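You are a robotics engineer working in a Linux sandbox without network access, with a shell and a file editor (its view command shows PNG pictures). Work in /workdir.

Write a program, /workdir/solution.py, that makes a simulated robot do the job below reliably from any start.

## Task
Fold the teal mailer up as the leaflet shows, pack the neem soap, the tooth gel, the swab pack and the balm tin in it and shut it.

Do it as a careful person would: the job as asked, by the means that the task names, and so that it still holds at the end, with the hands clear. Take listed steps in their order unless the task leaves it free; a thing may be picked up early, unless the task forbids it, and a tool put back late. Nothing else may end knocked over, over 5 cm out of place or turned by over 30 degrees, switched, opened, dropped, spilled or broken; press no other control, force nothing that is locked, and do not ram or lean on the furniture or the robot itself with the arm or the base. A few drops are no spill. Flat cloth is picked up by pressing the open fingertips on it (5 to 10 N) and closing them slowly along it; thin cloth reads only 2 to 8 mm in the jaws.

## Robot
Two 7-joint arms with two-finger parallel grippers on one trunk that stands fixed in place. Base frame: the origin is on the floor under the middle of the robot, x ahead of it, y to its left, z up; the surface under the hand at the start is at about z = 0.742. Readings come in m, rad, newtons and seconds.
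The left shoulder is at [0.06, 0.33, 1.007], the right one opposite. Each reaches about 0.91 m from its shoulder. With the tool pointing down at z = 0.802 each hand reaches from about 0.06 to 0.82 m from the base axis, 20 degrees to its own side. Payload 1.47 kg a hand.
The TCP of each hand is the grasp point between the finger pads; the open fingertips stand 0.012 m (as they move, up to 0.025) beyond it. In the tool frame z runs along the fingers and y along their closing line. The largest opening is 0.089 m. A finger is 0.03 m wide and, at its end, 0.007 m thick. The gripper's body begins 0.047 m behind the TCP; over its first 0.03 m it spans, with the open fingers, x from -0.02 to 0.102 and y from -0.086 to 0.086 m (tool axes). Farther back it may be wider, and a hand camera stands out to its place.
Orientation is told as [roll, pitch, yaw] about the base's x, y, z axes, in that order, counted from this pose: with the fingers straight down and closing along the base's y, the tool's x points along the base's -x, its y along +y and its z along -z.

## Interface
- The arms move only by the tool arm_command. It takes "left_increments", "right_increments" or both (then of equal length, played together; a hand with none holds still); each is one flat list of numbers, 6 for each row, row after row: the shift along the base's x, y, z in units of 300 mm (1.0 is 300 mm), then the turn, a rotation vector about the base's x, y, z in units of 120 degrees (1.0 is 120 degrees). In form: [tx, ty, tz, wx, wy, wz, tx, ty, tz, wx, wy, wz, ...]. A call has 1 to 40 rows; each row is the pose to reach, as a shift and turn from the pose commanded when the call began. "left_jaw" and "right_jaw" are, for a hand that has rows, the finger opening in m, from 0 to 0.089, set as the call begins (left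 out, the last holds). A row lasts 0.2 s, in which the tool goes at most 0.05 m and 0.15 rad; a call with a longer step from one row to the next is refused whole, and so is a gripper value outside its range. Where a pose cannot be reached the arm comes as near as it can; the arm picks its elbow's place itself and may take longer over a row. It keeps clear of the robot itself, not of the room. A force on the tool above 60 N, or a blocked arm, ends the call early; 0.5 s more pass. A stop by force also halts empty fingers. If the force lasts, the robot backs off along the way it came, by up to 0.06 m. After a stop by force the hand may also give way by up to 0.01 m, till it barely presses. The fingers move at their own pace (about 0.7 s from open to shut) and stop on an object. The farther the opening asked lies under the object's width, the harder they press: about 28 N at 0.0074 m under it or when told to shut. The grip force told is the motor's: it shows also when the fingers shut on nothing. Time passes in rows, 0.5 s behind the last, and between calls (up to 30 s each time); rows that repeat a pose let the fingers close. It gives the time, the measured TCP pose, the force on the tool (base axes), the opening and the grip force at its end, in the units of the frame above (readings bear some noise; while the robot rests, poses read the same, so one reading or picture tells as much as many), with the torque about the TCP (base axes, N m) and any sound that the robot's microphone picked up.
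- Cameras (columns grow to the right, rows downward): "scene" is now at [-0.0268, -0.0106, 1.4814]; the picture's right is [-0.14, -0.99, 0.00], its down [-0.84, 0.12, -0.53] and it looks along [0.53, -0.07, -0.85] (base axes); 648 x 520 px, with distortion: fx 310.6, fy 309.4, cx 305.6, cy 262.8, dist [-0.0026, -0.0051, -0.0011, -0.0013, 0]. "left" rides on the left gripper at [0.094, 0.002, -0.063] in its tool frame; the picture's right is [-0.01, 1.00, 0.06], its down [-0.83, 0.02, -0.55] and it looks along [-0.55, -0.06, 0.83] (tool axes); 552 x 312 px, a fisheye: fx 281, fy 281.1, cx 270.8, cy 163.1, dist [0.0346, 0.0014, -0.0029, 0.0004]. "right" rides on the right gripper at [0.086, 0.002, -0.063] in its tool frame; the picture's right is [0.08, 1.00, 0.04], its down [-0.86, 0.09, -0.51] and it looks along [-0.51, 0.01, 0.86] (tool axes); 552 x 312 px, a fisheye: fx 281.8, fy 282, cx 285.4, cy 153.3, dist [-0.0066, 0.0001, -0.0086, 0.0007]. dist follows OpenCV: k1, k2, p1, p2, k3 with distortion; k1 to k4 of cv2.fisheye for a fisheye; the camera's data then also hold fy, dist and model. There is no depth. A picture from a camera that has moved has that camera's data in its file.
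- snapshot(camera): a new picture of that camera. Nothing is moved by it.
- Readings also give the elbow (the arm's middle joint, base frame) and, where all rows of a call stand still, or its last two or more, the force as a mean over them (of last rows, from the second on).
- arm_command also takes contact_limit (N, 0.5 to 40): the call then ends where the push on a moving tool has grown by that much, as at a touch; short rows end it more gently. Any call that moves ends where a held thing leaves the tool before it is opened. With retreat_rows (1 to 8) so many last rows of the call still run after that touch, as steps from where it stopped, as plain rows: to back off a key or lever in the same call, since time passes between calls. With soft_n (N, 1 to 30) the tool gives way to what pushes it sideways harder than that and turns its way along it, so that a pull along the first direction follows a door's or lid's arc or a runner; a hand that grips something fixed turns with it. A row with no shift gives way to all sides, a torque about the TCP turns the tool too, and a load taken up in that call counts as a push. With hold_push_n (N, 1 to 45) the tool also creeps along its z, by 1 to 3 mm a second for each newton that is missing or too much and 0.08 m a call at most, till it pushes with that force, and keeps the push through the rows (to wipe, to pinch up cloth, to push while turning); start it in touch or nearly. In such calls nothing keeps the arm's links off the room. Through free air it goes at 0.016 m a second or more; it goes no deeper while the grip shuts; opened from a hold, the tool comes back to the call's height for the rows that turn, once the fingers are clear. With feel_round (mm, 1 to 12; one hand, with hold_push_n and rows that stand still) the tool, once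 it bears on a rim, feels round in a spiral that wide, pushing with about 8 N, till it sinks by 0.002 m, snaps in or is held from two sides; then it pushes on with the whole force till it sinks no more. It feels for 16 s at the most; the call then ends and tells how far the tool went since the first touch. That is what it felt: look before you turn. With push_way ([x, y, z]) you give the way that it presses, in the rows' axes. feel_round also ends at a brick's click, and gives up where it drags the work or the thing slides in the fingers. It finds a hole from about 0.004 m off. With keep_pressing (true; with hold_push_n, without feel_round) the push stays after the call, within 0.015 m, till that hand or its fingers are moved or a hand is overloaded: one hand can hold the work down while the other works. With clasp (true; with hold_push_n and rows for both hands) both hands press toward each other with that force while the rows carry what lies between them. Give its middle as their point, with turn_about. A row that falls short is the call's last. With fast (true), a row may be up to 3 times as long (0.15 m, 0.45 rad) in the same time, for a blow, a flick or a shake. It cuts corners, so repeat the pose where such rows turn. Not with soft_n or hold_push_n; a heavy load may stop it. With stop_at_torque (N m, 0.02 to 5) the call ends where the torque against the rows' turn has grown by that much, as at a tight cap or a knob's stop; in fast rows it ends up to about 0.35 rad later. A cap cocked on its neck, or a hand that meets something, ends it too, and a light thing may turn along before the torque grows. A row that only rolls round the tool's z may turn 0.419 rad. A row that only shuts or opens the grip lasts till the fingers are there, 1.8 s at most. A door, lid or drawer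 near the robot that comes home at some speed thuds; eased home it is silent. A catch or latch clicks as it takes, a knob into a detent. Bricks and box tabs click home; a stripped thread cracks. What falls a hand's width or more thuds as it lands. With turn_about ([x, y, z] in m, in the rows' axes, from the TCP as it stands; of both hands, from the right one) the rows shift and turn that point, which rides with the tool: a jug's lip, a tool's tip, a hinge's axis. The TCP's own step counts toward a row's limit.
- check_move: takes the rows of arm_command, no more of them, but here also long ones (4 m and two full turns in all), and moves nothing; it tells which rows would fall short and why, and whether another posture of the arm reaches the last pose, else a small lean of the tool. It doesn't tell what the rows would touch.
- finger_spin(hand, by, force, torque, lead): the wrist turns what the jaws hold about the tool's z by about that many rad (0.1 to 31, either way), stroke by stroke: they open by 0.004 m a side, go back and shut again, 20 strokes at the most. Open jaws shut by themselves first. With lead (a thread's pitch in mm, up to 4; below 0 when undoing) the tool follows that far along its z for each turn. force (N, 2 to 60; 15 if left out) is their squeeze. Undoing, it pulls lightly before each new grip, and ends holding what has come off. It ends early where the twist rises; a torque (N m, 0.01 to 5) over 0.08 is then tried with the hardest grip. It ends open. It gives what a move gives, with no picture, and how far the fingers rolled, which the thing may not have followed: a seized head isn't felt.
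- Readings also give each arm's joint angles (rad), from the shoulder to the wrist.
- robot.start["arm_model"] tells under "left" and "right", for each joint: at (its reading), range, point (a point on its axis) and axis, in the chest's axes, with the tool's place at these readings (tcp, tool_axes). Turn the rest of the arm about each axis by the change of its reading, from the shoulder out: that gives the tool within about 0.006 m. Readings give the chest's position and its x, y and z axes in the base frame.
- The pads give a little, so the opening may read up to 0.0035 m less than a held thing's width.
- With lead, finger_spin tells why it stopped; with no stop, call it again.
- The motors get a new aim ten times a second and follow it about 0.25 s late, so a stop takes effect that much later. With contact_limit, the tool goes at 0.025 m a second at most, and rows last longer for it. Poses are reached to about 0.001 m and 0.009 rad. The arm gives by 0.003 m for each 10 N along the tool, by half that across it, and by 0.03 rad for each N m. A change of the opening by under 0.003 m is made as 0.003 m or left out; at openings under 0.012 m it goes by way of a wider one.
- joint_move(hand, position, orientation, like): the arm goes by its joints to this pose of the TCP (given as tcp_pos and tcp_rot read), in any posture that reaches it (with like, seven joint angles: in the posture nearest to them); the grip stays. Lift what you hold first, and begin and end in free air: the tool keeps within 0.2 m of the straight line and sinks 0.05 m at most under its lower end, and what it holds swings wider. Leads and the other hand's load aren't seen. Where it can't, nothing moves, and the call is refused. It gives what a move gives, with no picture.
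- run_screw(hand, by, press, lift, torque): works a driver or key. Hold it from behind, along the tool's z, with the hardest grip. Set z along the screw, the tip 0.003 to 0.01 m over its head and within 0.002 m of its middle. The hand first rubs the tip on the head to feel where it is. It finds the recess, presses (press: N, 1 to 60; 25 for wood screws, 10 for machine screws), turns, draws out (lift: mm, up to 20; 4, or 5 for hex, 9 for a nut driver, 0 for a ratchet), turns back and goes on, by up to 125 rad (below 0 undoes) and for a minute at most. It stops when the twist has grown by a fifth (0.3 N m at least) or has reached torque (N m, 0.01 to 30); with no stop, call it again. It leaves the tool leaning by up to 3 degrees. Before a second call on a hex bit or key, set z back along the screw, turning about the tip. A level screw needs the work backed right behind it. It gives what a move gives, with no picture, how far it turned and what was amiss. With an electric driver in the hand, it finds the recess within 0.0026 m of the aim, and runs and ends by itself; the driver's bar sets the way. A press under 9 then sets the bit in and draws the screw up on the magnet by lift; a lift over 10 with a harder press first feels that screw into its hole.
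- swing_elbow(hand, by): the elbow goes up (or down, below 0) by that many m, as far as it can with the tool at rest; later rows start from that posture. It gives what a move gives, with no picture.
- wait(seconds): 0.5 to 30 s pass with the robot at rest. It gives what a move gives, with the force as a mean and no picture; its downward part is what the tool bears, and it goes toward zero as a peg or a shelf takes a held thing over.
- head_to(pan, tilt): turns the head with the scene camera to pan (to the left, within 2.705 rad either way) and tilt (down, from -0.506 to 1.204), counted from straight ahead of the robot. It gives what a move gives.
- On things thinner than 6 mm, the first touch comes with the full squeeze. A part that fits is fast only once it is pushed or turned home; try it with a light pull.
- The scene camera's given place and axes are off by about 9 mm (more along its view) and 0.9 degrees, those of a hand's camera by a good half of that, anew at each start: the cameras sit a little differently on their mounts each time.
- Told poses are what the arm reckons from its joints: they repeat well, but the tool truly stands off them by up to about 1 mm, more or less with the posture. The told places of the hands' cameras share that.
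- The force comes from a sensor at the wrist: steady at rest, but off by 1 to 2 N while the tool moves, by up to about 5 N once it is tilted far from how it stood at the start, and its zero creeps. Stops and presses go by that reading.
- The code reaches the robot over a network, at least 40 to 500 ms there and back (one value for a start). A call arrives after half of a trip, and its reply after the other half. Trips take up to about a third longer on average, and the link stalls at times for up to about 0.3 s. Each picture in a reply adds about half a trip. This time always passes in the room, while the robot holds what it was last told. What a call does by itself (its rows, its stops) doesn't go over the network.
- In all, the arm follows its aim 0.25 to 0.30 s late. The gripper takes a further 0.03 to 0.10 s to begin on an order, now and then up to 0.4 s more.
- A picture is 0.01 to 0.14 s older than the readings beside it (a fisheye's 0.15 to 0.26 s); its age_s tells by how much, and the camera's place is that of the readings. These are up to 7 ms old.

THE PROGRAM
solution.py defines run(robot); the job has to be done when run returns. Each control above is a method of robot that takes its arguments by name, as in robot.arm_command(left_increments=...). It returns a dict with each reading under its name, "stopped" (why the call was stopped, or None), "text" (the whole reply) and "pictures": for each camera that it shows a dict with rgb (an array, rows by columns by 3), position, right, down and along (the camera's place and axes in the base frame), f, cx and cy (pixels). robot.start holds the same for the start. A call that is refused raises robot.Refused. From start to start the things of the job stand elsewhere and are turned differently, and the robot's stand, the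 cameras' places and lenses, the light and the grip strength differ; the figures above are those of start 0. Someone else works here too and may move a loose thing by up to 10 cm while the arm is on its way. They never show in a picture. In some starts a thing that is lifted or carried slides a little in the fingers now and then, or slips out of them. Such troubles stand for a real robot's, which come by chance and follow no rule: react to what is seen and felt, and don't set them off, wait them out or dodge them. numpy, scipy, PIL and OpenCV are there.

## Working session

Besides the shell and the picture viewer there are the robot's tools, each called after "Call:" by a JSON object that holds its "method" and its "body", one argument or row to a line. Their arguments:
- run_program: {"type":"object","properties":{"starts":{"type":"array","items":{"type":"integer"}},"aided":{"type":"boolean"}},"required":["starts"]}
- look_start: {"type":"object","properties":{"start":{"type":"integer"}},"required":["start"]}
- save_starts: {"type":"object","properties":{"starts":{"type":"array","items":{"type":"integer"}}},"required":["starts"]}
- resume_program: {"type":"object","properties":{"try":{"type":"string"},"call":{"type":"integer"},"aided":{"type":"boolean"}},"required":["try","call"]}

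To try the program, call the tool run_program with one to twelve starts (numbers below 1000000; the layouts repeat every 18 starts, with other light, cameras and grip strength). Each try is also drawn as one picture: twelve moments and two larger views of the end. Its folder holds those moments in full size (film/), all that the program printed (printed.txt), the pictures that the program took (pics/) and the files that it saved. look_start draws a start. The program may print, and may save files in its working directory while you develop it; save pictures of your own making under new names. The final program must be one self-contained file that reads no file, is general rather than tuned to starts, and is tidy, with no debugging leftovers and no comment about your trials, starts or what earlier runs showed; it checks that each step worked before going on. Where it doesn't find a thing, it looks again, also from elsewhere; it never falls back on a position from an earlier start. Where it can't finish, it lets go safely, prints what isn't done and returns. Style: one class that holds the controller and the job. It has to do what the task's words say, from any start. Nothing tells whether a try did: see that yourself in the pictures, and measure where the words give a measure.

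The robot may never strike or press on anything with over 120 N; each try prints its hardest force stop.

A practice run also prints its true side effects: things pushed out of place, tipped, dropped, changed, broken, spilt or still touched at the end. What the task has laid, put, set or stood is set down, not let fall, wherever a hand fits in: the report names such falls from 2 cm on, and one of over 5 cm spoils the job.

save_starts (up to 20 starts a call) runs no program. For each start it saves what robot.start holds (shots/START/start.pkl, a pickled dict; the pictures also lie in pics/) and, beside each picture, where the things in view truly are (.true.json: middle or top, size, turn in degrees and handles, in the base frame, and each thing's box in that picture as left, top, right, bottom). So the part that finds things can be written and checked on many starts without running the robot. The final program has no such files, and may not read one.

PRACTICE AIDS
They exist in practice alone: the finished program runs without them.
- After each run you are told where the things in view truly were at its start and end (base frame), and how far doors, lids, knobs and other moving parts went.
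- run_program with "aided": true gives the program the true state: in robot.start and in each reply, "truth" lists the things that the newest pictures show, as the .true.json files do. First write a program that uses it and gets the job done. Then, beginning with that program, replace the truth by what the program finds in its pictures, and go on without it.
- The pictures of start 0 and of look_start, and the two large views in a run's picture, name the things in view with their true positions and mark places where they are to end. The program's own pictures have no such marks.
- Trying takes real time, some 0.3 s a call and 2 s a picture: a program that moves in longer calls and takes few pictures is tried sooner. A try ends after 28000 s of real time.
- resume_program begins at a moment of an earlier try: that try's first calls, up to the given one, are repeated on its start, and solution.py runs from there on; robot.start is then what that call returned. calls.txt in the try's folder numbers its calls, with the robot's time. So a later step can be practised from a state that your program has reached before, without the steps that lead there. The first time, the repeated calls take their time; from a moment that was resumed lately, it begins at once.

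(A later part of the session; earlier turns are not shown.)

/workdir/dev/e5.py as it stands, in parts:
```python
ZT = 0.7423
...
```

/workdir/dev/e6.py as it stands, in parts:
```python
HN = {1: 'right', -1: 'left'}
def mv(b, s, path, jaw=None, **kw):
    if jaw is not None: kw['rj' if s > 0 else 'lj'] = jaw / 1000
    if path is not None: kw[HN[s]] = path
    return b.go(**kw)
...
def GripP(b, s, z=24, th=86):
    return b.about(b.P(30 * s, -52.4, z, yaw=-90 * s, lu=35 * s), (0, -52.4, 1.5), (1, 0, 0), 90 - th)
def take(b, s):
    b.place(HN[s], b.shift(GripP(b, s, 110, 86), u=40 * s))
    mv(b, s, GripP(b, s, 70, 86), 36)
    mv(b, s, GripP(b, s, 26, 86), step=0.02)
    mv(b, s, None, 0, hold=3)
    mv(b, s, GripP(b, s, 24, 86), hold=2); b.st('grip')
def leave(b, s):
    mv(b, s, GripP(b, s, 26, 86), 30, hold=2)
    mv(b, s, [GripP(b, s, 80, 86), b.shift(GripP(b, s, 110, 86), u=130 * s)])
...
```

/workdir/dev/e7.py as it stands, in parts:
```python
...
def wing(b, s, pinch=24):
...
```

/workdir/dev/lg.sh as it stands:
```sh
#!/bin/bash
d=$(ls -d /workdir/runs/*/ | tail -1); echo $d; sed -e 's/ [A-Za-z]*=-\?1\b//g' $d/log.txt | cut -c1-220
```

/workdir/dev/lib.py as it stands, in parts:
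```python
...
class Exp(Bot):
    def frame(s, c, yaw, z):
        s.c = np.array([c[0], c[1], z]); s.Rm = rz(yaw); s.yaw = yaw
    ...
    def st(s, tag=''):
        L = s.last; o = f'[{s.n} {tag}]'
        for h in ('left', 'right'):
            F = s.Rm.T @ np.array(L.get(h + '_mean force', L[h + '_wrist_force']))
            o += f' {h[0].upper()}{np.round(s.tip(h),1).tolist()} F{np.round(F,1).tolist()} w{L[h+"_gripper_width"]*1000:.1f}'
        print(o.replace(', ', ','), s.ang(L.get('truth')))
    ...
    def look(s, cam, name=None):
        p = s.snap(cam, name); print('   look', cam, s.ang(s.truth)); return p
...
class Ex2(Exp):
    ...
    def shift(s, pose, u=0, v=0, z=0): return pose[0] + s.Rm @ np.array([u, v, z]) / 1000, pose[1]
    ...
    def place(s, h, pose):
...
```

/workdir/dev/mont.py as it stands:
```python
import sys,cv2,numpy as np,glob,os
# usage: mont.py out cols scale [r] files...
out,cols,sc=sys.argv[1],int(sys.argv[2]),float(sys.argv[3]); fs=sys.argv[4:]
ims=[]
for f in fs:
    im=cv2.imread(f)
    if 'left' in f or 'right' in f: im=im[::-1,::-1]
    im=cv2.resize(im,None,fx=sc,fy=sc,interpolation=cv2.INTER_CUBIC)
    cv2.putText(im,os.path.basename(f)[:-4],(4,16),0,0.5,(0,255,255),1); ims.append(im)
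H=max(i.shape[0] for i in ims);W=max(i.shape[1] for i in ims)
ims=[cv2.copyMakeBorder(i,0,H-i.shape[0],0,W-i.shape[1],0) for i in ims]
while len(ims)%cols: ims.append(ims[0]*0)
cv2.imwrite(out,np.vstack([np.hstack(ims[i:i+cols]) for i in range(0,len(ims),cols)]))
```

Call:
{"method": "resume_program", "body": {
  "try": "028_start0",
  "call": 131,
  "aided": true
}}

```text
start 0: the program ran to its end; ended at 398 s after 28 calls; force stops 0; side effects: parcel front is still touched; picture: runs/029_start0/film.png
truly, at the start (base frame, m): teal mailer middle [0.463, 0.013, 0.744], turned -100.0 degrees; neem soap middle [0.455, -0.401, 0.753], turned 117.0 degrees; teal mailer inside top [0.467, 0.012, 0.745], turned -100.0 degrees; tooth gel middle [0.404, 0.303, 0.753], turned -53.0 degrees; swab pack middle [0.54, -0.229, 0.751], turned -70.0 degrees; balm tin middle [0.566, 0.267, 0.752], turned 33.0 degrees; teal mailer right wall top middle [0.438, -0.136, 0.744], turned to 0.0 degrees (shut 90.0, open 0.0); teal mailer right inner wall middle [0.434, -0.163, 0.744], turned to 0.0 degrees (shut 90.0, open 0.0); teal mailer right outer wall middle [0.443, -0.109, 0.744], turned to 0.0 degrees (shut 90.0, open 0.0); teal mailer right back ear middle [0.518, -0.116, 0.744], turned to 0.0 degrees (shut 90.0, open 0.0); teal mailer right front ear middle [0.369, -0.091, 0.744], turned to -0.0 degrees (shut 90.0, open 0.0); teal mailer left front ear middle [0.408, 0.141, 0.744], turned to -0.0 degrees (shut 90.0, open 0.0); teal mailer left inner wall middle [0.493, 0.188, 0.744], turned to 0.0 degrees (shut 90.0, open 0.0); teal mailer left wall top middle [0.488, 0.161, 0.744], turned to 0.0 degrees (shut 90.0, open 0.0); teal mailer left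 outer wall middle [0.483, 0.134, 0.744], turned to 0.0 degrees (shut 90.0, open 0.0); teal mailer right lid wing middle [0.597, -0.116, 0.744], turned to 0.0 degrees (shut 90.0, open 0.0)
truly, at the end (base frame, m): teal mailer middle [0.431, 0.0, 0.746], turned -90.0 degrees; neem soap middle [0.455, -0.401, 0.753], turned 117.0 degrees; teal mailer inside top [0.435, 0.0, 0.748], turned -90.0 degrees; tooth gel middle [0.404, 0.303, 0.753], turned -53.0 degrees; swab pack middle [0.54, -0.229, 0.751], turned -70.0 degrees; balm tin middle [0.566, 0.267, 0.752], turned 33.0 degrees; teal mailer front wall middle [0.377, 0.0, 0.768], turned to 88.8 degrees (shut 90.0, open 0.0); teal mailer left front ear middle [0.4, 0.095, 0.769], turned to 89.4 degrees (shut 90.0, open 0.0); teal mailer right lid wing middle [0.464, -0.087, 0.85], turned to 88.9 degrees (shut 90.0, open 0.0); teal mailer left inner wall middle [0.43, 0.092, 0.772], turned to 91.5 degrees (shut 90.0, open 0.0); teal mailer left wall top middle [0.429, 0.095, 0.795], turned to 87.6 degrees (shut 90.0, open 0.0); teal mailer left outer wall middle [0.43, 0.099, 0.771], turned to 89.4 degrees (shut 90.0, open 0.0); teal mailer right wall top middle [0.429, -0.095, 0.795], turned to 92.4 degrees (shut 90.0, open 0.0); teal mailer right back ear middle [0.46, -0.095, 0.771], turned to 89.4 degrees (shut 90.0, open 0.0); teal mailer right outer wall middle [0.43, -0.098, 0.771], turned to 89.4 degrees (shut 90.0, open 0.0); teal mailer right inner wall middle [0.43, -0.091, 0.771], turned to 86.8 degrees (shut 90.0, open 0.0)
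truly, parts that move: teal mailer right wall top turns from 90 (shut) to 0 (open) degrees: 0 at the start, 0 to 96.6 on the way, 92.4 at the end; teal mailer right inner wall turns from 90 (shut) to 0 (open) degrees: 0 at the start, 0 to 104.9 on the way, 86.8 at the end; teal mailer right outer wall turns from 90 (shut) to 0 (open) degrees: 0 at the start, 0 to 90.5 on the way, 89.4 at the end; teal mailer right back ear turns from 90 (shut) to 0 (open) degrees: 0 at the start, 0 to 90.1 on the way, 89.4 at the end; teal mailer right front ear turns from 90 (shut) to 0 (open) degrees: -0 at the start, -0 to 90.1 on the way, 89.4 at the end; teal mailer left front ear turns from 90 (shut) to 0 (open) degrees: -0 at the start, -0 to 90 on the way, 89.4 at the end; teal mailer left inner wall turns from 90 (shut) to 0 (open) degrees: 0 at the start, 0 to 91.5 on the way, 91.5 at the end; teal mailer left wall top turns from 90 (shut) to 0 (open) degrees: 0 at the start, 0 to 89.3 on the way, 87.6 at the end
solution.py:340: UserWarning: Gimbal lock detected. Setting third angle to zero since it is not possible to uniquely determine all angles.
  b.place(HN[s], G(0, 120))
```

```bash
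cd /workdir/dev; ./lg.sh; python3 mont.py ../tmp/m.png 2 1.4 ../runs/029_start0/pics/*.png
```

```text
/workdir/runs/029_start0/
[138 grip] L[-29.9,-54.3,25.6] F[-1.1,-1.2,5.1] w3.2 R[169.9,-19.8,130.5] F[-0.1,-0.1,0.2] w0.0 M[0, -1, 5] y0 t3 BW=89 FW=89 Lfe=89 Liw=92 Low=89 Lwt=88 Rwg=9 Rwt=92
[141 flap held] L[-29.6,-53.7,25.5] F[-1.0,-1.0,5.0] w3.2 R[67.3,55.8,188.0] F[-0.3,-1.8,1.8] w2.9 M[0, 0, 4] y0 t3 BW=89 FW=89 LID=-5 Lfe=89 Liw=92 Low=89 Lwt=88 Rwg=9 TUCK=3
[142 flap60] L[-29.0,-52.5,25.7] F[1.1,1.8,3.9] w3.2 R[66.9,24.2,172.0] F[-2.5,-3.1,1.8] w3.2 M[1, 1, 3] y0 t2 BW=89 FW=88 Lfe=89 Liw=92 Low=89 Lwt=88 Rwg=9 Rwt=92 TUCK=60
   NEAR right [-1.51  2.05  1.24  2.42 -0.77  0.64 -3.05]
[143 flap100] L[-28.9,-52.5,25.6] F[1.4,2.3,3.8] w3.2 R[66.8,20.5,146.7] F[-2.7,-2.3,3.6] w3.2 M[1, 1, 2] y0 t0 BW=89 FW=87 Lfe=89 Liw=92 Low=89 Lwt=88 Rwg=9 Rwt=92 TUCK=100
   NEAR right [-1.51  2.04  1.24  2.43 -0.78  0.63 -3.07]
   TEXT ['right hand out of reach, approached as far as the arm can: row 1 (row 1: joint 2, 7 at its end (1 is at the shoulder); short by 0.004 m and 0.052 rad)']
   SHORT right 22.4 0.58 [-1.513, 2.042, 1.239, 2.429, -0.785, 0.634, -3.067]
[144 flap135] L[-28.9,-52.5,25.7] F[1.2,2.1,3.5] w3.2 R[67.0,20.6,146.6] F[-0.3,-2.4,1.9] w3.2 M[1, 1, 3] y0 t1 BW=89 FW=87 Lfe=89 Liw=92 Low=89 Lwt=88 Rwg=9 Rwt=92 TUCK=102
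   NEAR right [-1.52  2.06  1.24  2.43 -0.82  0.65 -3.06]
   TEXT ['right hand out of reach, approached as far as the arm can: row 1 (row 1: joint 2, 7 at its end (1 is at the shoulder); short by 0.005 m and 0.105 rad)']
   SHORT right 22.3 0.564 [-1.518, 2.061, 1.241, 2.426, -0.819, 0.651, -3.058]
[145 dwell] L[-29.0,-52.5,25.7] F[1.0,1.7,4.4] w3.2 R[66.8,20.7,146.5] F[-0.8,-2.8,1.4] w3.2 M[1, 1, 3] y0 t1 BW=89 FW=87 Lfe=89 Liw=92 Low=89 Lwt=88 Rwg=9 Rwt=92 TUCK=103
   NEAR right [-1.52  2.06  1.24  2.43 -0.83  0.65 -3.06]
   TEXT ['right hand out of reach, approached as far as the arm can: row 1 (row 1: joint 2, 7 at its end (1 is at the shoulder); short by 0.005 m and 0.105 rad)']
   SHORT right 8.2 0.324 [-1.52, 2.058, 1.241, 2.431, -0.827, 0.646, -3.061]
[146 back] L[-29.0,-52.6,25.7] F[0.9,1.8,3.6] w3.2 R[67.0,20.1,146.8] F[0.4,-2.7,1.5] w3.2 M[1, 1, 3] y0 t1 BW=89 FW=88 Lfe=89 Liw=92 Low=89 Lwt=88 Rwg=9 Rwt=92 TUCK=103
   NEAR right [-1.52  2.06  1.24  2.43 -0.83  0.65 -3.07]
[147 open] L[-29.1,-52.7,25.6] F[0.8,1.8,4.1] w3.2 R[66.1,20.6,147.6] F[-0.0,-1.9,3.1] w20.3 M[0, 1, 3] y0 t1 BW=89 FW=87 Lfe=89 Liw=92 Low=89 Lwt=88 Rwg=9 Rwt=92 TUCK=88
[148 out] L[-29.2,-53.3,25.5] F[0.1,0.3,4.8] w2.9 R[149.0,20.4,156.6] F[-0.2,-1.1,1.5] w20.0 M[1, 0, 4] y0 t3 BW=89 FW=89 LID=2 Lfe=89 Liw=92 Low=89 Lwt=88 Rwg=9 Rwt=92
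[149 behind] L[-29.2,-53.5,25.5] F[0.6,0.5,4.1] w2.9 R[120.1,100.5,104.5] F[-0.2,-1.2,2.3] w40.0 M[1, 0, 4] y0 t3 BW=89 FW=89 LID=2 Lfe=89 Liw=92 Low=89 Lwt=88 Rbe=89 Rwg=9 Rwt=92
[150 A30] L[-29.4,-53.6,25.5] F[-0.1,-0.0,5.0] w2.9 R[117.3,66.6,104.4] F[1.9,-0.6,1.6] w40.0 M[0, 0, 5] y0 t3 FW=89 Lfe=89 Liw=92 Low=89 Lwt=88 Rbe=89 Riw=87 Row=89 Rwg=17 Rwt=92
[151 A60] L[-30.5,-53.2,25.4] F[-1.8,-0.5,5.3] w3.2 R[106.3,54.1,104.5] F[2.9,-0.3,1.5] w40.0 M[-1, 1, 5] y1 t4 FW=90 Lfe=89 Liw=92 Low=89 Lwt=88 Rbe=89 Riw=87 Row=89 Rwg=44 Rwt=92
[152 A90] L[-30.6,-52.9,25.4] F[-1.8,-0.1,5.1] w3.2 R[88.4,47.8,104.0] F[2.6,-1.2,1.1] w40.0 M[-1, 1, 5] y1 t4 FW=90 Lfe=89 Liw=92 Low=89 Lwt=88 Rbe=89 Riw=87 Row=89 Rwg=84 Rwt=92
[153 u70] L[-30.7,-52.8,25.4] F[-2.0,0.3,5.2] w3.2 R[70.0,46.0,104.3] F[1.6,-1.7,1.4] w40.0 M[-1, 1, 5] y1 t3 FW=90 Lfe=89 Liw=92 Low=89 Lwt=88 Rbe=89 Riw=87 Row=89 Rwg=124 Rwt=92
[154 u46] L[-30.7,-52.7,25.4] F[-1.8,0.6,5.1] w3.2 R[45.6,45.7,104.0] F[0.4,-2.3,1.5] w40.0 M[-1, 1, 4] y1 t2 FW=89 LID=-2 Lfe=89 Liw=92 Low=89 Lwt=88 Rbe=89 Riw=87 Rwg=140 Rwt=92
[155 pinch] L[-30.2,-52.8,25.3] F[-1.2,0.9,4.7] w3.2 R[45.1,44.9,104.5] F[-0.3,-2.3,1.6] w22.0 M[-1, 1, 4] y1 t2 FW=88 LID=-2 Lfe=89 Liw=92 Low=89 Lwt=88 Rbe=89 Riw=87 Rwg=152 Rwt=92
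   look right M[-1, 1, 4] y1 t2 FW=88 LID=-2 Lfe=89 Liw=92 Low=89 Lwt=88 Rbe=89 Riw=87 Rwg=152 Rwt=92
[157 out] L[-29.2,-53.2,25.4] F[0.5,0.5,4.1] w2.9 R[129.8,43.4,104.4] F[0.1,-1.3,1.4] w40.0 M[1, 0, 4] y0 t3 FW=89 Lbe=89 Lfe=89 Liw=92 Low=89 Lwt=88 Rbe=89 Row=89 Rwg=89 Rwt=92
   look right M[1, 0, 4] y0 t3 FW=89 Lfe=89 Liw=92 Low=89 Lwt=88 Rbe=89 Riw=87 Row=89 Rwg=89 Rwt=92
   look scene M[1, 0, 4] y0 t3 FW=89 Lfe=89 Liw=92 Low=89 Lwt=88 Rbe=89 Riw=87 Row=89 Rwg=89 Rwt=92
```

View /workdir/tmp/m.png

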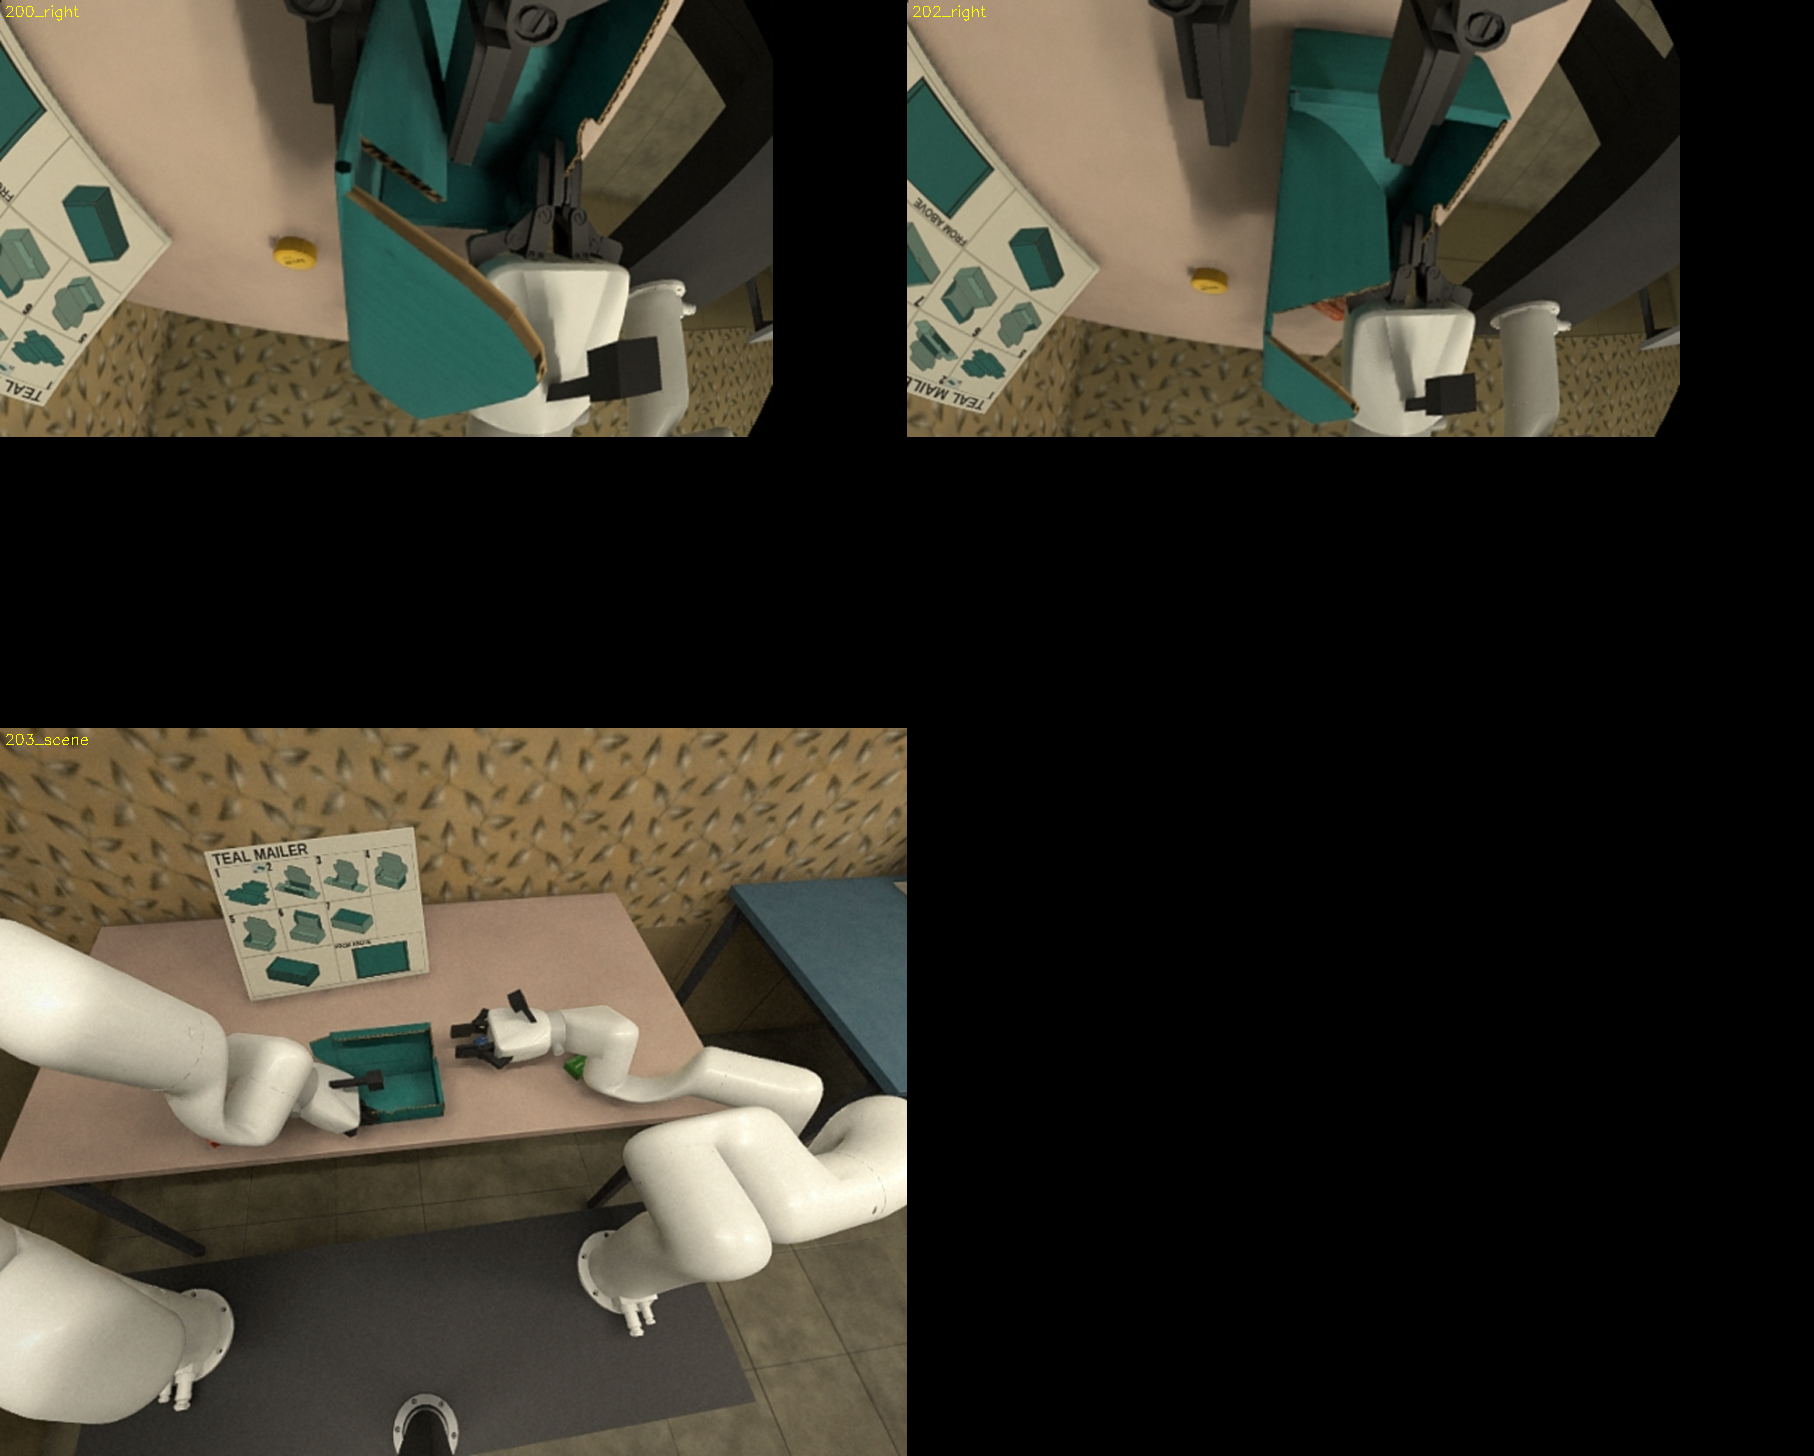

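```bash
cd /workdir/dev; cat >> e7.py <<'E'
def pin(b, s):
    def H(z): return b.P(s * 98.5, -5, z, yaw=90 * s, lu=20 * s, w=60, ref=(-8, 0, 0))
    b.place(HN[s], b.shift(H(110), u=30 * s))
    mv(b, s, H(62), 60)
    mv(b, s, H(40), step=0.004, hold=2); b.st('pinned')
def shut(b, s):
    P = b.P
    def Q(th, l, w=88):
        r = np.radians(th)
        return P(0, 53.5 - l * np.sin(r) + 1.5 * np.cos(r) - w / 2, 50.5 + l * np.cos(r) + 1.5 * np.sin(r), yaw=90 * s, w=w)
    def C(v, z, w): return P(0, v + w / 2, z, yaw=90 * s, w=w)
    b.place(HN[s], b.shift(Q(-10, 85), z=70))
    mv(b, s, b.cmd[HN[s]], 88, hold=3)
    mv(b, s, Q(-10, 85), step=0.02, hold=2); b.st('behind')
    for th in (20, 40, 55):
        mv(b, s, [Q(t, np.interp(t, [0, 55], [85, 60])) for t in (th - 10, th)], step=0.01, hold=2); b.st(f'lid{th}')
    b.look(HN[s])
    mv(b, s, C(-43, 86, 48), 48, step=0.005, hold=4); b.st('pinch'); b.look(HN[s])
    for z in (80, 74, 68):
        mv(b, s, C(-45, z, 48), step=0.004, hold=2); b.st(f'z{z}')
    b.look(HN[s])
    mv(b, s, C(-75, 68, 78), 78, step=0.004, hold=2); b.st('opened')
    mv(b, s, C(-75, 120, 78), hold=2); b.st('up'); b.look(HN[s])
    mv(b, s, C(-35, 120, 0), 0, hold=2)
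    for z in (80, 65, 56, 52, 48):
        mv(b, s, C(-35, z, 0), step=0.004, hold=3); b.st(f'z{z}')
    mv(b, s, C(-35, 48, 0), hold=20)
    mv(b, s, C(-35, 120, 0), hold=10); b.st('up'); b.look(HN[s])
E
cat > r.py <<'E'
def run(robot):
    b = Ex2(robot); P = b.P
    b.frame([0.431, 0.001], -90, ZT); b.n = 159
    mv(b, 1, b.shift(b.cmd['right'], u=40, z=60))
    leave(b, -1); take(b, 1)
    b.place('left', P(-170, 100, 104, yaw=90, lu=-89))
    wing(b, -1, 23); pin(b, -1); leave(b, 1); shut(b, 1); b.look('scene')
E
./mk.sh lib.py kin.py arm.py e5.py e6.py e7.py r.py
```

```text
(no output)
```

Call:
{"method": "resume_program", "body": {
  "try": "029_start0",
  "call": 159,
  "aided": true
}}

```text
start 0: the program ran to its end; ended at 501 s after 51 calls; force stops 5, the hardest at 74 N; side effects: the hand isn't clear of parcel; picture: runs/030_start0/film.png
truly, at the start (base frame, m): teal mailer middle [0.463, 0.013, 0.744], turned -100.0 degrees; neem soap middle [0.455, -0.401, 0.753], turned 117.0 degrees; teal mailer inside top [0.467, 0.012, 0.745], turned -100.0 degrees; tooth gel middle [0.404, 0.303, 0.753], turned -53.0 degrees; swab pack middle [0.54, -0.229, 0.751], turned -70.0 degrees; balm tin middle [0.566, 0.267, 0.752], turned 33.0 degrees; teal mailer right wall top middle [0.438, -0.136, 0.744], turned to 0.0 degrees (shut 90.0, open 0.0); teal mailer right inner wall middle [0.434, -0.163, 0.744], turned to 0.0 degrees (shut 90.0, open 0.0); teal mailer right outer wall middle [0.443, -0.109, 0.744], turned to 0.0 degrees (shut 90.0, open 0.0); teal mailer right back ear middle [0.518, -0.116, 0.744], turned to 0.0 degrees (shut 90.0, open 0.0); teal mailer right front ear middle [0.369, -0.091, 0.744], turned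 to -0.0 degrees (shut 90.0, open 0.0); teal mailer left front ear middle [0.408, 0.141, 0.744], turned to -0.0 degrees (shut 90.0, open 0.0); teal mailer left inner wall middle [0.493, 0.188, 0.744], turned to 0.0 degrees (shut 90.0, open 0.0); teal mailer left wall top middle [0.488, 0.161, 0.744], turned to 0.0 degrees (shut 90.0, open 0.0); teal mailer left outer wall middle [0.483, 0.134, 0.744], turned to 0.0 degrees (shut 90.0, open 0.0); teal mailer right lid wing middle [0.597, -0.116, 0.744], turned to 0.0 degrees (shut 90.0, open 0.0)
truly, at the end (base frame, m): teal mailer middle [0.39, 0.018, 0.796], turned -45.0 degrees; neem soap middle [0.455, -0.401, 0.753], turned 117.0 degrees; teal mailer inside top [0.391, 0.019, 0.792], turned -45.0 degrees; tooth gel middle [0.404, 0.303, 0.753], turned -53.0 degrees; swab pack middle [0.54, -0.229, 0.751], turned -70.0 degrees; balm tin middle [0.566, 0.267, 0.752], turned 33.0 degrees; teal mailer front wall middle [0.407, 0.035, 0.848], turned to 91.0 degrees (shut 90.0, open 0.0); teal mailer left wall top middle [0.358, 0.121, 0.796], turned to 87.5 degrees (shut 90.0, open 0.0); teal mailer lid middle [0.461, 0.088, 0.744], turned to 0.1 degrees (shut 90.0, open 0.0); teal mailer left lid wing middle [0.389, 0.164, 0.744], turned to 0.6 degrees (shut 90.0, open 0.0); teal mailer left inner wall middle [0.344, 0.101, 0.796], turned to 91.7 degrees (shut 90.0, open 0.0); teal mailer left outer wall middle [0.339, 0.106, 0.796], turned to 89.4 degrees (shut 90.0, open 0.0); teal mailer tuck flap middle [0.506, 0.132, 0.762], turned to 56.4 degrees (shut 90.0, open 0.0); teal mailer left front ear middle [0.34, 0.102, 0.826], turned to 89.4 degrees (shut 90.0, open 0.0); teal mailer back wall middle [0.408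, 0.036, 0.744], turned to 90.3 degrees (shut 90.0, open 0.0); teal mailer right front ear middle [0.473, -0.033, 0.826], turned to 89.4 degrees (shut 90.0, open 0.0)
truly, parts that move: teal mailer right wall top turns from 90 (shut) to 0 (open) degrees: 0 at the start, 0 to 92.4 on the way, 92.4 at the end; teal mailer right inner wall turns from 90 (shut) to 0 (open) degrees: 0 at the start, 0 to 86.8 on the way, 86.8 at the end; teal mailer right outer wall turns from 90 (shut) to 0 (open) degrees: 0 at the start, 0 to 89.4 on the way, 89.4 at the end; teal mailer right back ear turns from 90 (shut) to 0 (open) degrees: 0 at the start, 0 to 89.4 on the way, 89.4 at the end; teal mailer right front ear turns from 90 (shut) to 0 (open) degrees: -0 at the start, -0 to 89.5 on the way, 89.4 at the end; teal mailer left front ear turns from 90 (shut) to 0 (open) degrees: -0 at the start, -0 to 89.5 on the way, 89.4 at the end; teal mailer left inner wall turns from 90 (shut) to 0 (open) degrees: 0 at the start, 0 to 91.7 on the way, 91.7 at the end; teal mailer left wall top turns from 90 (shut) to 0 (open) degrees: 0 at the start, 0 to 89.2 on the way, 87.5 at the end
```

```bash
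cd /workdir/dev; ./lg.sh | sed -E 's/ [LR](fe|be|iw|ow|wt)=(8[6-9]|9[0-3])//g'; python3 mont.py ../tmp/m.png 3 1 ../runs/030_start0/pics/*.png
```

```text
/workdir/runs/030_start0/
[167 grip] L[-160.9,-61.0,107.9] F[0.1,0.3,0.1] w30.1 R[30.4,-53.5,23.9] F[0.1,-0.5,0.6] w0.0 M[-109, -35, 2] y3 t0 TUCK=56
[169 behind] L[-121.1,99.4,104.2] F[-0.2,0.3,-0.1] w40.0 R[30.4,-53.6,23.9] F[0.3,-0.7,0.8] w0.0 M[-76, 12, 54] y11 t90 FW=89
[170 A30] L[-116.9,66.0,104.2] F[-0.2,0.4,-0.0] w40.0 R[30.3,-53.5,23.9] F[0.1,-0.6,0.7] w0.0 M[-65, -1, 54] y20 t90 FW=89
[171 A60] L[-105.0,53.3,103.8] F[-0.4,0.6,0.1] w40.0 R[30.3,-53.5,23.9] F[0.1,-0.7,0.7] w0.0 M[-55, -8, 54] y25 t90 FW=89
[172 A90] L[-88.6,48.2,103.4] F[-0.4,0.6,-0.1] w40.0 R[30.3,-53.5,23.9] F[0.1,-0.7,0.6] w0.0 M[-44, -13, 54] y29 t90 FW=89
[173 u70] L[-70.1,45.8,103.6] F[-0.2,0.5,0.0] w40.0 R[30.3,-53.5,23.9] F[0.1,-0.7,0.6] w0.0 M[-35, -18, 54] y33 t89 FW=89 TUCK=57
[174 u46] L[-45.8,46.1,104.0] F[-0.1,0.2,-0.0] w40.0 R[30.3,-53.5,23.9] F[0.1,-0.7,0.7] w0.0 M[-27, -22, 54] y35 t90 BW=90 FW=89
[175 pinch] L[-45.9,45.4,104.0] F[-0.1,0.0,-0.2] w22.9 R[30.3,-53.5,23.9] F[0.1,-0.7,0.6] w0.0 M[-28, -23, 54] y35 t90 BW=90 FW=89
   look left M[-28, -23, 54] y35 t90 BW=90 FW=89 TUCK=57
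[177 out] L[-130.1,42.8,104.2] F[-0.2,0.2,0.2] w40.0 R[30.2,-53.5,23.9] F[0.1,-0.7,0.7] w0.0 M[-28, -25, 54] y35 t90 BW=90 FW=89 TUCK=57
   look left M[-28, -25, 54] y35 t90 BW=90 FW=89 TUCK=57
[181 pinned] L[-105.9,-4.9,37.4] F[-1.3,1.4,6.0] w59.9 R[30.3,-53.5,23.9] F[0.1,-0.8,0.6] w0.0 M[-12, -34, 54] y45 t90 BW=90 FW=91 TUCK=56
[186 behind] L[-106.0,-5.0,37.4] F[0.0,0.1,0.1] w59.9 R[0.4,25.3,134.1] F[-0.1,-0.1,0.1] w87.7 M[-12, -34, 54] y45 t90 BW=90 FW=91 TUCK=56
[187 lid20] L[-106.0,-5.0,37.4] F[0.0,0.1,0.1] w59.9 R[0.5,-15.2,122.5] F[0.1,-0.4,0.3] w87.7 M[-12, -34, 54] y45 t90 BW=90 FW=91 TUCK=56
[188 lid40] L[-106.0,-5.1,37.4] F[0.0,0.2,0.1] w59.9 R[-0.1,-30.2,106.8] F[0.9,1.5,5.5] w88.7 M[-12, -34, 54] y45 t90 BW=90 FW=91 TUCK=56
[189 lid55] L[-105.9,-5.1,37.5] F[0.0,0.1,0.1] w59.9 R[-2.3,-28.5,103.0] F[2.6,7.4,20.5] w90.0 M[-12, -34, 54] y45 t90 BW=90 FW=92 TUCK=56
   look right M[-12, -34, 54] y45 t90 BW=90 FW=92 TUCK=56
STOPPED stopped in row 7 (right hand): the held thing left the tool; the comma
[192 pinch] L[-106.1,-5.1,37.5] F[-0.5,1.1,0.3] w59.9 R[-0.4,-20.0,87.4] F[1.5,-3.1,5.4] w50.0 M[-16, -40, 54] y43 t90 FW=92 TUCK=56
   look right M[-16, -40, 54] y43 t90 FW=92 TUCK=56
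[194 z80] L[-106.0,-5.1,37.5] F[-0.5,1.0,0.3] w59.9 R[-0.3,-19.7,83.4] F[3.7,-2.0,8.6] w51.7 M[-16, -40, 54] y43 t90 FW=92 TUCK=56
[195 z74] L[-106.0,-5.1,37.5] F[-0.4,0.9,0.2] w59.9 R[0.5,-20.0,77.1] F[3.6,-1.7,7.6] w52.0 M[-16, -40, 54] y43 t90 FW=91 TUCK=56
[196 z68] L[-106.1,-5.0,37.5] F[-1.1,1.5,-0.2] w59.6 R[0.4,-19.5,73.5] F[6.8,-3.9,12.6] w52.7 M[-16, -39, 55] y43 t90 FW=92 TUCK=56
   look right M[-16, -39, 55] y43 t90 FW=92 TUCK=56
[198 opened] L[-105.9,-5.1,37.4] F[-0.0,0.2,0.2] w59.9 R[0.0,-30.3,73.8] F[3.2,4.3,9.8] w79.6 M[-15, -43, 54] y44 t88 BW=90 FW=92 TUCK=56
[199 up] L[-106.0,-5.0,37.4] F[-0.1,0.2,0.3] w59.9 R[-0.4,-35.8,118.7] F[0.3,-0.6,0.4] w77.9 M[-17, -41, 54] y44 t90 BW=90 FW=91 TUCK=56
   look right M[-17, -41, 54] y44 t90 BW=90 FW=91 TUCK=56
[202 z80] L[-106.1,-5.8,37.9] F[-0.3,0.3,0.2] w59.9 R[-6.1,-29.5,107.2] F[8.6,-9.1,45.5] w0.0 M[-18, -41, 54] y44 t90 BW=90 FW=91 TUCK=56
STOPPED stopped in row 4 (right hand): the force on the tool passed its limit at 67 N (the readings are from after the stop); the commanded pose is now the measured one
[203 z65] L[-106.2,-5.2,37.4] F[0.1,0.3,0.2] w59.9 R[-7.9,-26.6,108.0] F[0.5,-1.6,4.6] w0.0 M[-18, -41, 54] y44 t90 BW=90 FW=91 TUCK=56
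STOPPED stopped in row 11 (right hand): the force on the tool passed its limit at 67 N (the readings are from after the stop); the commanded pose is now the measured one
[204 z56] L[-106.2,-5.2,37.4] F[0.0,0.5,0.2] w59.9 R[-8.8,-24.3,108.1] F[0.6,-1.2,4.2] w0.0 M[-18, -41, 54] y44 t90 BW=90 FW=91 TUCK=56
STOPPED stopped in row 11 (right hand): the force on the tool passed its limit at 66 N (the readings are from after the stop); the commanded pose is now the measured one
[205 z52] L[-106.2,-5.2,37.4] F[-0.3,0.4,0.1] w59.9 R[-9.6,-22.6,108.2] F[0.4,-1.5,5.0] w0.0 M[-18, -41, 54] y44 t90 BW=90 FW=91 TUCK=56
STOPPED stopped in row 11 (right hand): the force on the tool passed its limit at 66 N (the readings are from after the stop); the commanded pose is now the measured one
[206 z48] L[-106.1,-5.2,37.5] F[-0.1,0.4,0.4] w59.9 R[-10.4,-21.2,108.3] F[0.4,-1.9,4.5] w0.0 M[-18, -41, 54] y44 t90 BW=90 FW=91 TUCK=56
STOPPED stopped in row 3 (right hand): the force on the tool passed its limit at 74 N (the readings are from after the stop); the commanded pose is now the measured one
[208 up] L[-106.3,-5.2,37.4] F[-0.1,0.1,0.1] w59.9 R[-0.4,-35.2,118.9] F[0.2,-0.4,0.4] w0.0 M[-17, -41, 54] y45 t90 BW=90 FW=91 TUCK=56
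   look right M[-17, -41, 54] y45 t90 BW=90 FW=91 TUCK=56
   look scene M[-17, -41, 54] y45 t90 BW=90 FW=91 TUCK=56
```

View /workdir/tmp/m.png

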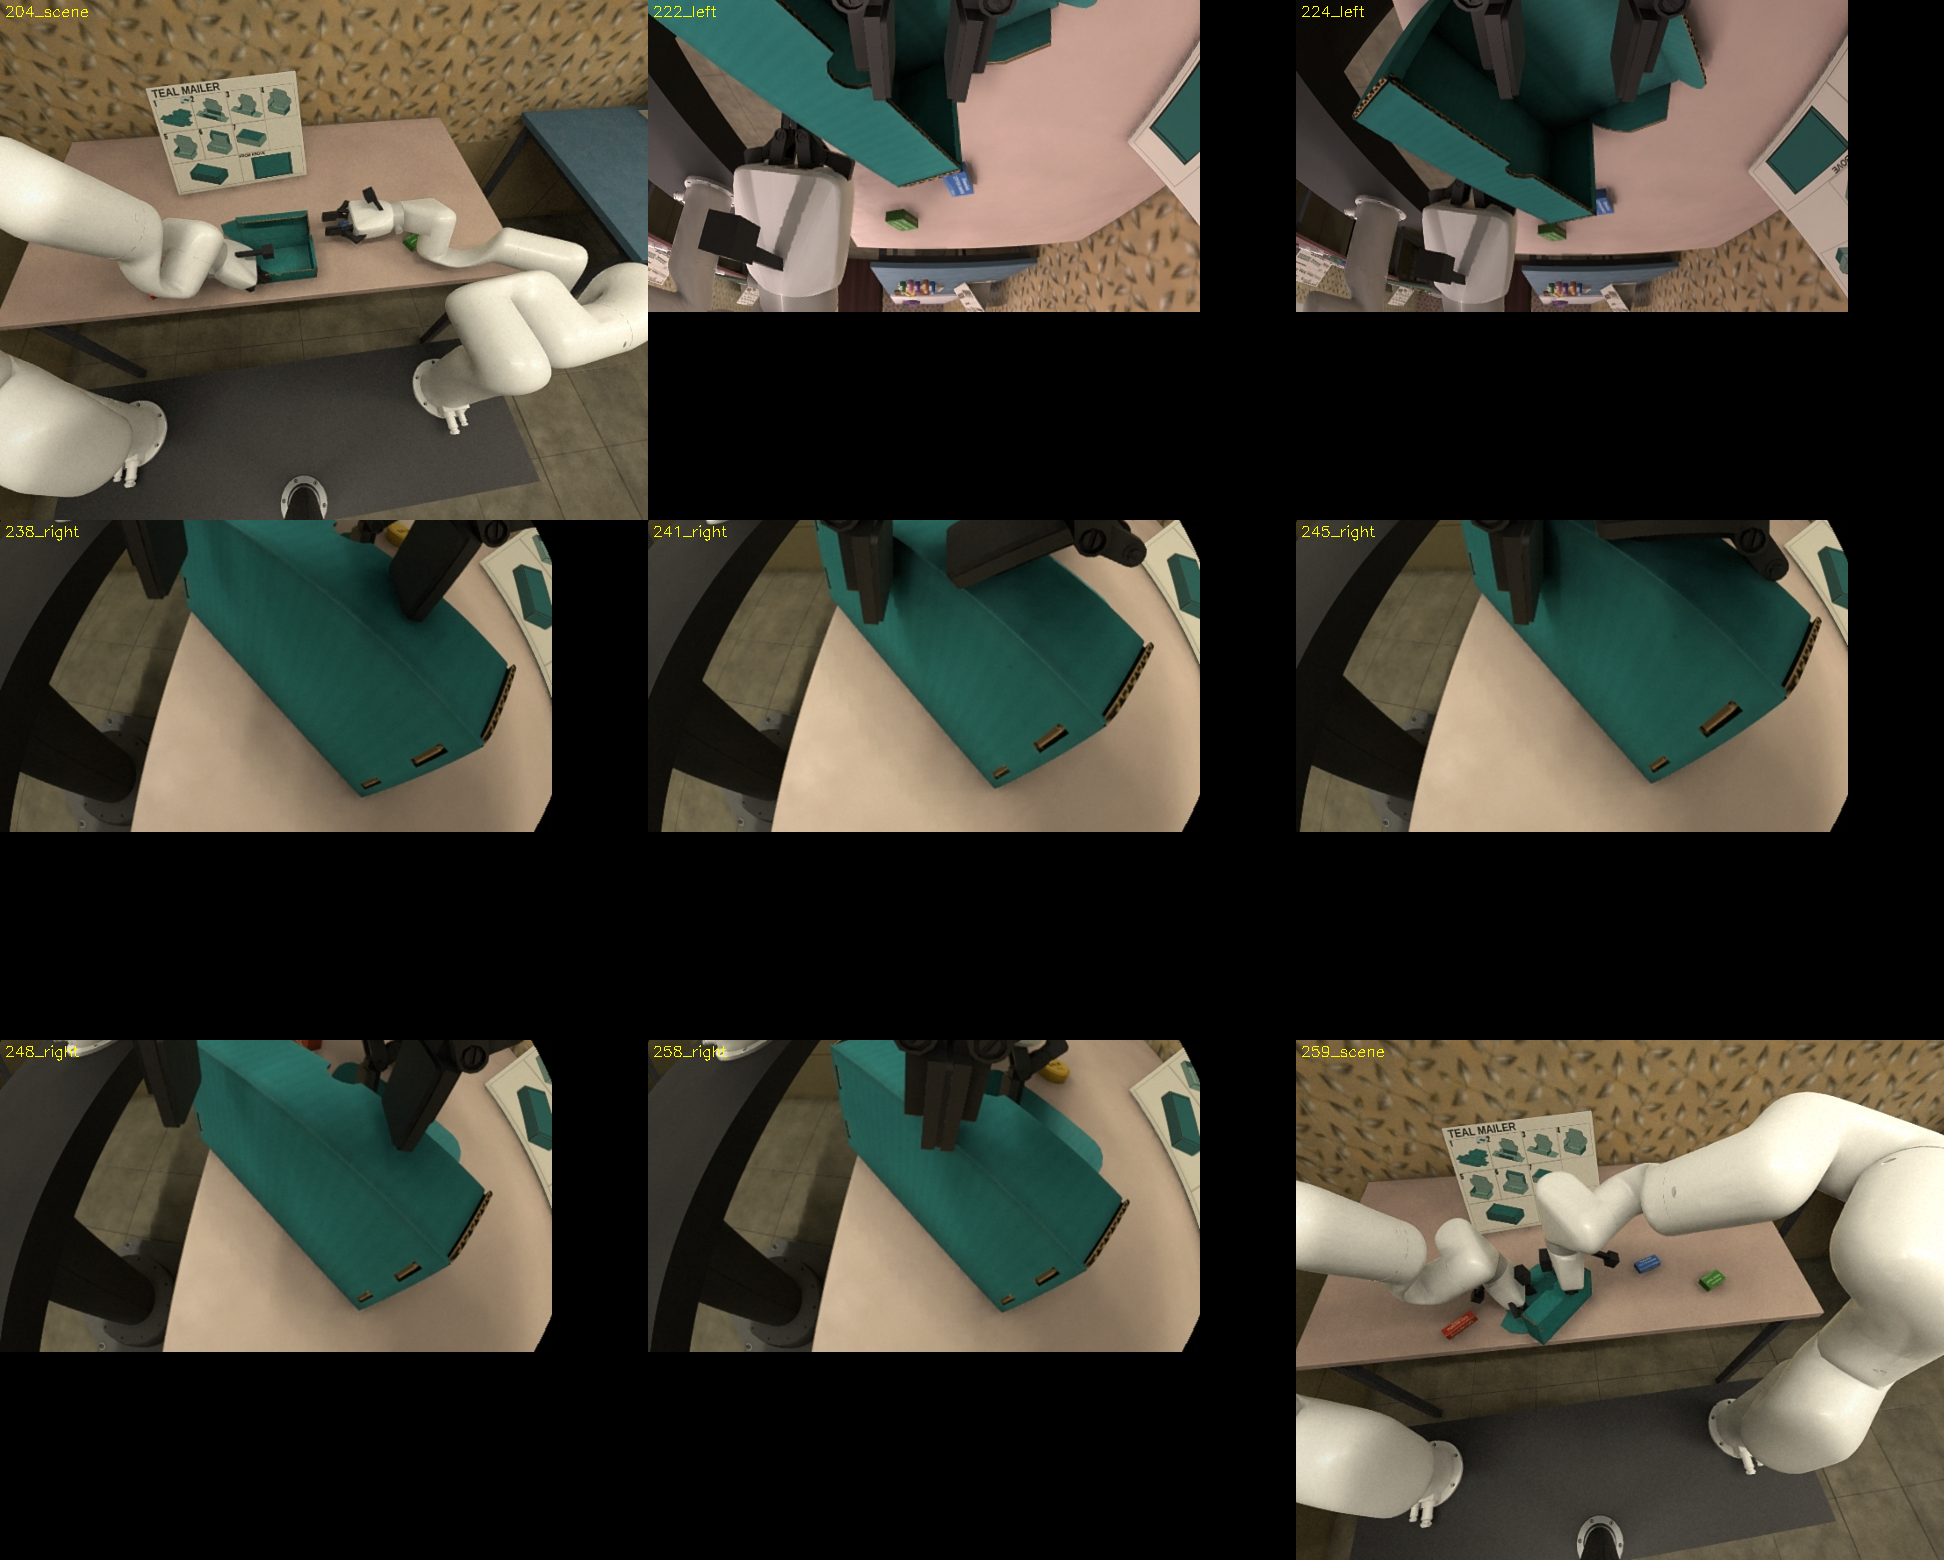

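```bash
cd /workdir/dev; sed -n 160,168p ../runs/030_start0/calls.txt; cat > r.py <<'E'
def run(robot):
    b = Ex2(robot); P = b.P
    b.frame([0.431, 0.001], -90, ZT); b.n = 159
    mv(b, 1, b.shift(b.cmd['right'], u=140, z=160)); b.st('a')
    b.place('right', P(250, 0, 250, yaw=-90, lu=35)); b.st('b')
    s = -1
    mv(b, s, GripP(b, s, 26, 86), 30, hold=2); b.st('c')
    mv(b, s, GripP(b, s, 80, 86)); b.st('d')
    mv(b, s, b.shift(GripP(b, s, 110, 86), u=130 * s)); b.st('e')
    take(b, 1)
    if b.last['right_gripper_width'] < 0.002: return
    b.place('left', P(-170, 100, 104, yaw=90, lu=-89))
    wing(b, -1, 23); pin(b, -1); leave(b, 1); shut(b, 1); b.look('scene')
E
./mk.sh lib.py kin.py arm.py e5.py e6.py e7.py r.py
```

```text
160 398.8 s arm_command
161 400.2 s arm_command
162 402.4 s arm_command
163 406.5 s joint_move
164 407.8 s arm_command
165 409.3 s arm_command
166 411.4 s arm_command
167 412.8 s arm_command
168 415.0 s joint_move
```

Call:
{"method": "resume_program", "body": {
  "try": "029_start0",
  "call": 159,
  "aided": true
}}

```text
start 0: the program ran to its end; ended at 507 s after 53 calls; force stops 0; side effects: parcel lid is still touched; parcel flap is still touched; picture: runs/031_start0/film.png
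truly, at the start (base frame, m): teal mailer middle [0.463, 0.013, 0.744], turned -100.0 degrees; neem soap middle [0.455, -0.401, 0.753], turned 117.0 degrees; teal mailer inside top [0.467, 0.012, 0.745], turned -100.0 degrees; tooth gel middle [0.404, 0.303, 0.753], turned -53.0 degrees; swab pack middle [0.54, -0.229, 0.751], turned -70.0 degrees; balm tin middle [0.566, 0.267, 0.752], turned 33.0 degrees; teal mailer right wall top middle [0.438, -0.136, 0.744], turned to 0.0 degrees (shut 90.0, open 0.0); teal mailer right inner wall middle [0.434, -0.163, 0.744], turned to 0.0 degrees (shut 90.0, open 0.0); teal mailer right outer wall middle [0.443, -0.109, 0.744], turned to 0.0 degrees (shut 90.0, open 0.0); teal mailer right back ear middle [0.518, -0.116, 0.744], turned to 0.0 degrees (shut 90.0, open 0.0); teal mailer right front ear middle [0.369, -0.091, 0.744], turned to -0.0 degrees (shut 90.0, open 0.0); teal mailer left front ear middle [0.408, 0.141, 0.744], turned to -0.0 degrees (shut 90.0, open 0.0); teal mailer left inner wall middle [0.493, 0.188, 0.744], turned to 0.0 degrees (shut 90.0, open 0.0); teal mailer left wall top middle [0.488, 0.161, 0.744], turned to 0.0 degrees (shut 90.0, open 0.0); teal mailer left outer wall middle [0.483, 0.134, 0.744], turned to 0.0 degrees (shut 90.0, open 0.0); teal mailer right lid wing middle [0.597, -0.116, 0.744], turned to 0.0 degrees (shut 90.0, open 0.0)
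truly, at the end (base frame, m): teal mailer middle [0.332, -0.012, 0.804], turned -90.0 degrees; neem soap middle [0.455, -0.401, 0.753], turned 117.0 degrees; teal mailer inside top [0.336, -0.012, 0.804], turned -90.0 degrees; tooth gel middle [0.404, 0.303, 0.753], turned -53.0 degrees; swab pack middle [0.54, -0.229, 0.751], turned -70.0 degrees; teal mailer lid middle [0.405, -0.011, 0.882], turned to 14.3 degrees (shut 90.0, open 0.0); teal mailer tuck flap middle [0.391, -0.011, 0.926], turned to 114.8 degrees (shut 90.0, open 0.0); teal mailer back wall middle [0.39, -0.011, 0.809], turned to 88.8 degrees (shut 90.0, open 0.0); teal mailer left lid wing middle [0.388, 0.082, 0.885], turned to 71.5 degrees (shut 90.0, open 0.0); teal mailer left outer wall middle [0.34, 0.087, 0.827], turned to 89.5 degrees (shut 90.0, open 0.0); teal mailer left inner wall middle [0.34, 0.08, 0.826], turned to 85.3 degrees (shut 90.0, open 0.0); teal mailer left wall top middle [0.348, 0.084, 0.849], turned to 95.1 degrees (shut 90.0, open 0.0); teal mailer right lid wing middle [0.388, -0.098, 0.886], turned to 88.8 degrees (shut 90.0, open 0.0); teal mailer front wall middle [0.291, -0.012, 0.844], turned to 89.5 degrees (shut 90.0, open 0.0); teal mailer right wall top middle [0.349, -0.107, 0.85], turned to 92.3 degrees (shut 90.0, open 0.0); teal mailer right inner wall middle [0.341, -0.103, 0.827], turned to 86.8 degrees (shut 90.0, open 0.0)
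truly, parts that move: teal mailer right wall top turns from 90 (shut) to 0 (open) degrees: 0 at the start, 0 to 92.4 on the way, 92.3 at the end; teal mailer right inner wall turns from 90 (shut) to 0 (open) degrees: 0 at the start, 0 to 86.8 on the way, 86.8 at the end; teal mailer right outer wall turns from 90 (shut) to 0 (open) degrees: 0 at the start, 0 to 89.4 on the way, 89.4 at the end; teal mailer right back ear turns from 90 (shut) to 0 (open) degrees: 0 at the start, 0 to 89.4 on the way, 89.4 at the end; teal mailer right front ear turns from 90 (shut) to 0 (open) degrees: -0 at the start, -0 to 89.4 on the way, 89.4 at the end; teal mailer left front ear turns from 90 (shut) to 0 (open) degrees: -0 at the start, -0 to 89.4 on the way, 89.4 at the end; teal mailer left inner wall turns from 90 (shut) to 0 (open) degrees: 0 at the start, 0 to 91.6 on the way, 85.3 at the end; teal mailer left wall top turns from 90 (shut) to 0 (open) degrees: 0 at the start, 0 to 95.4 on the way, 95.1 at the end
```

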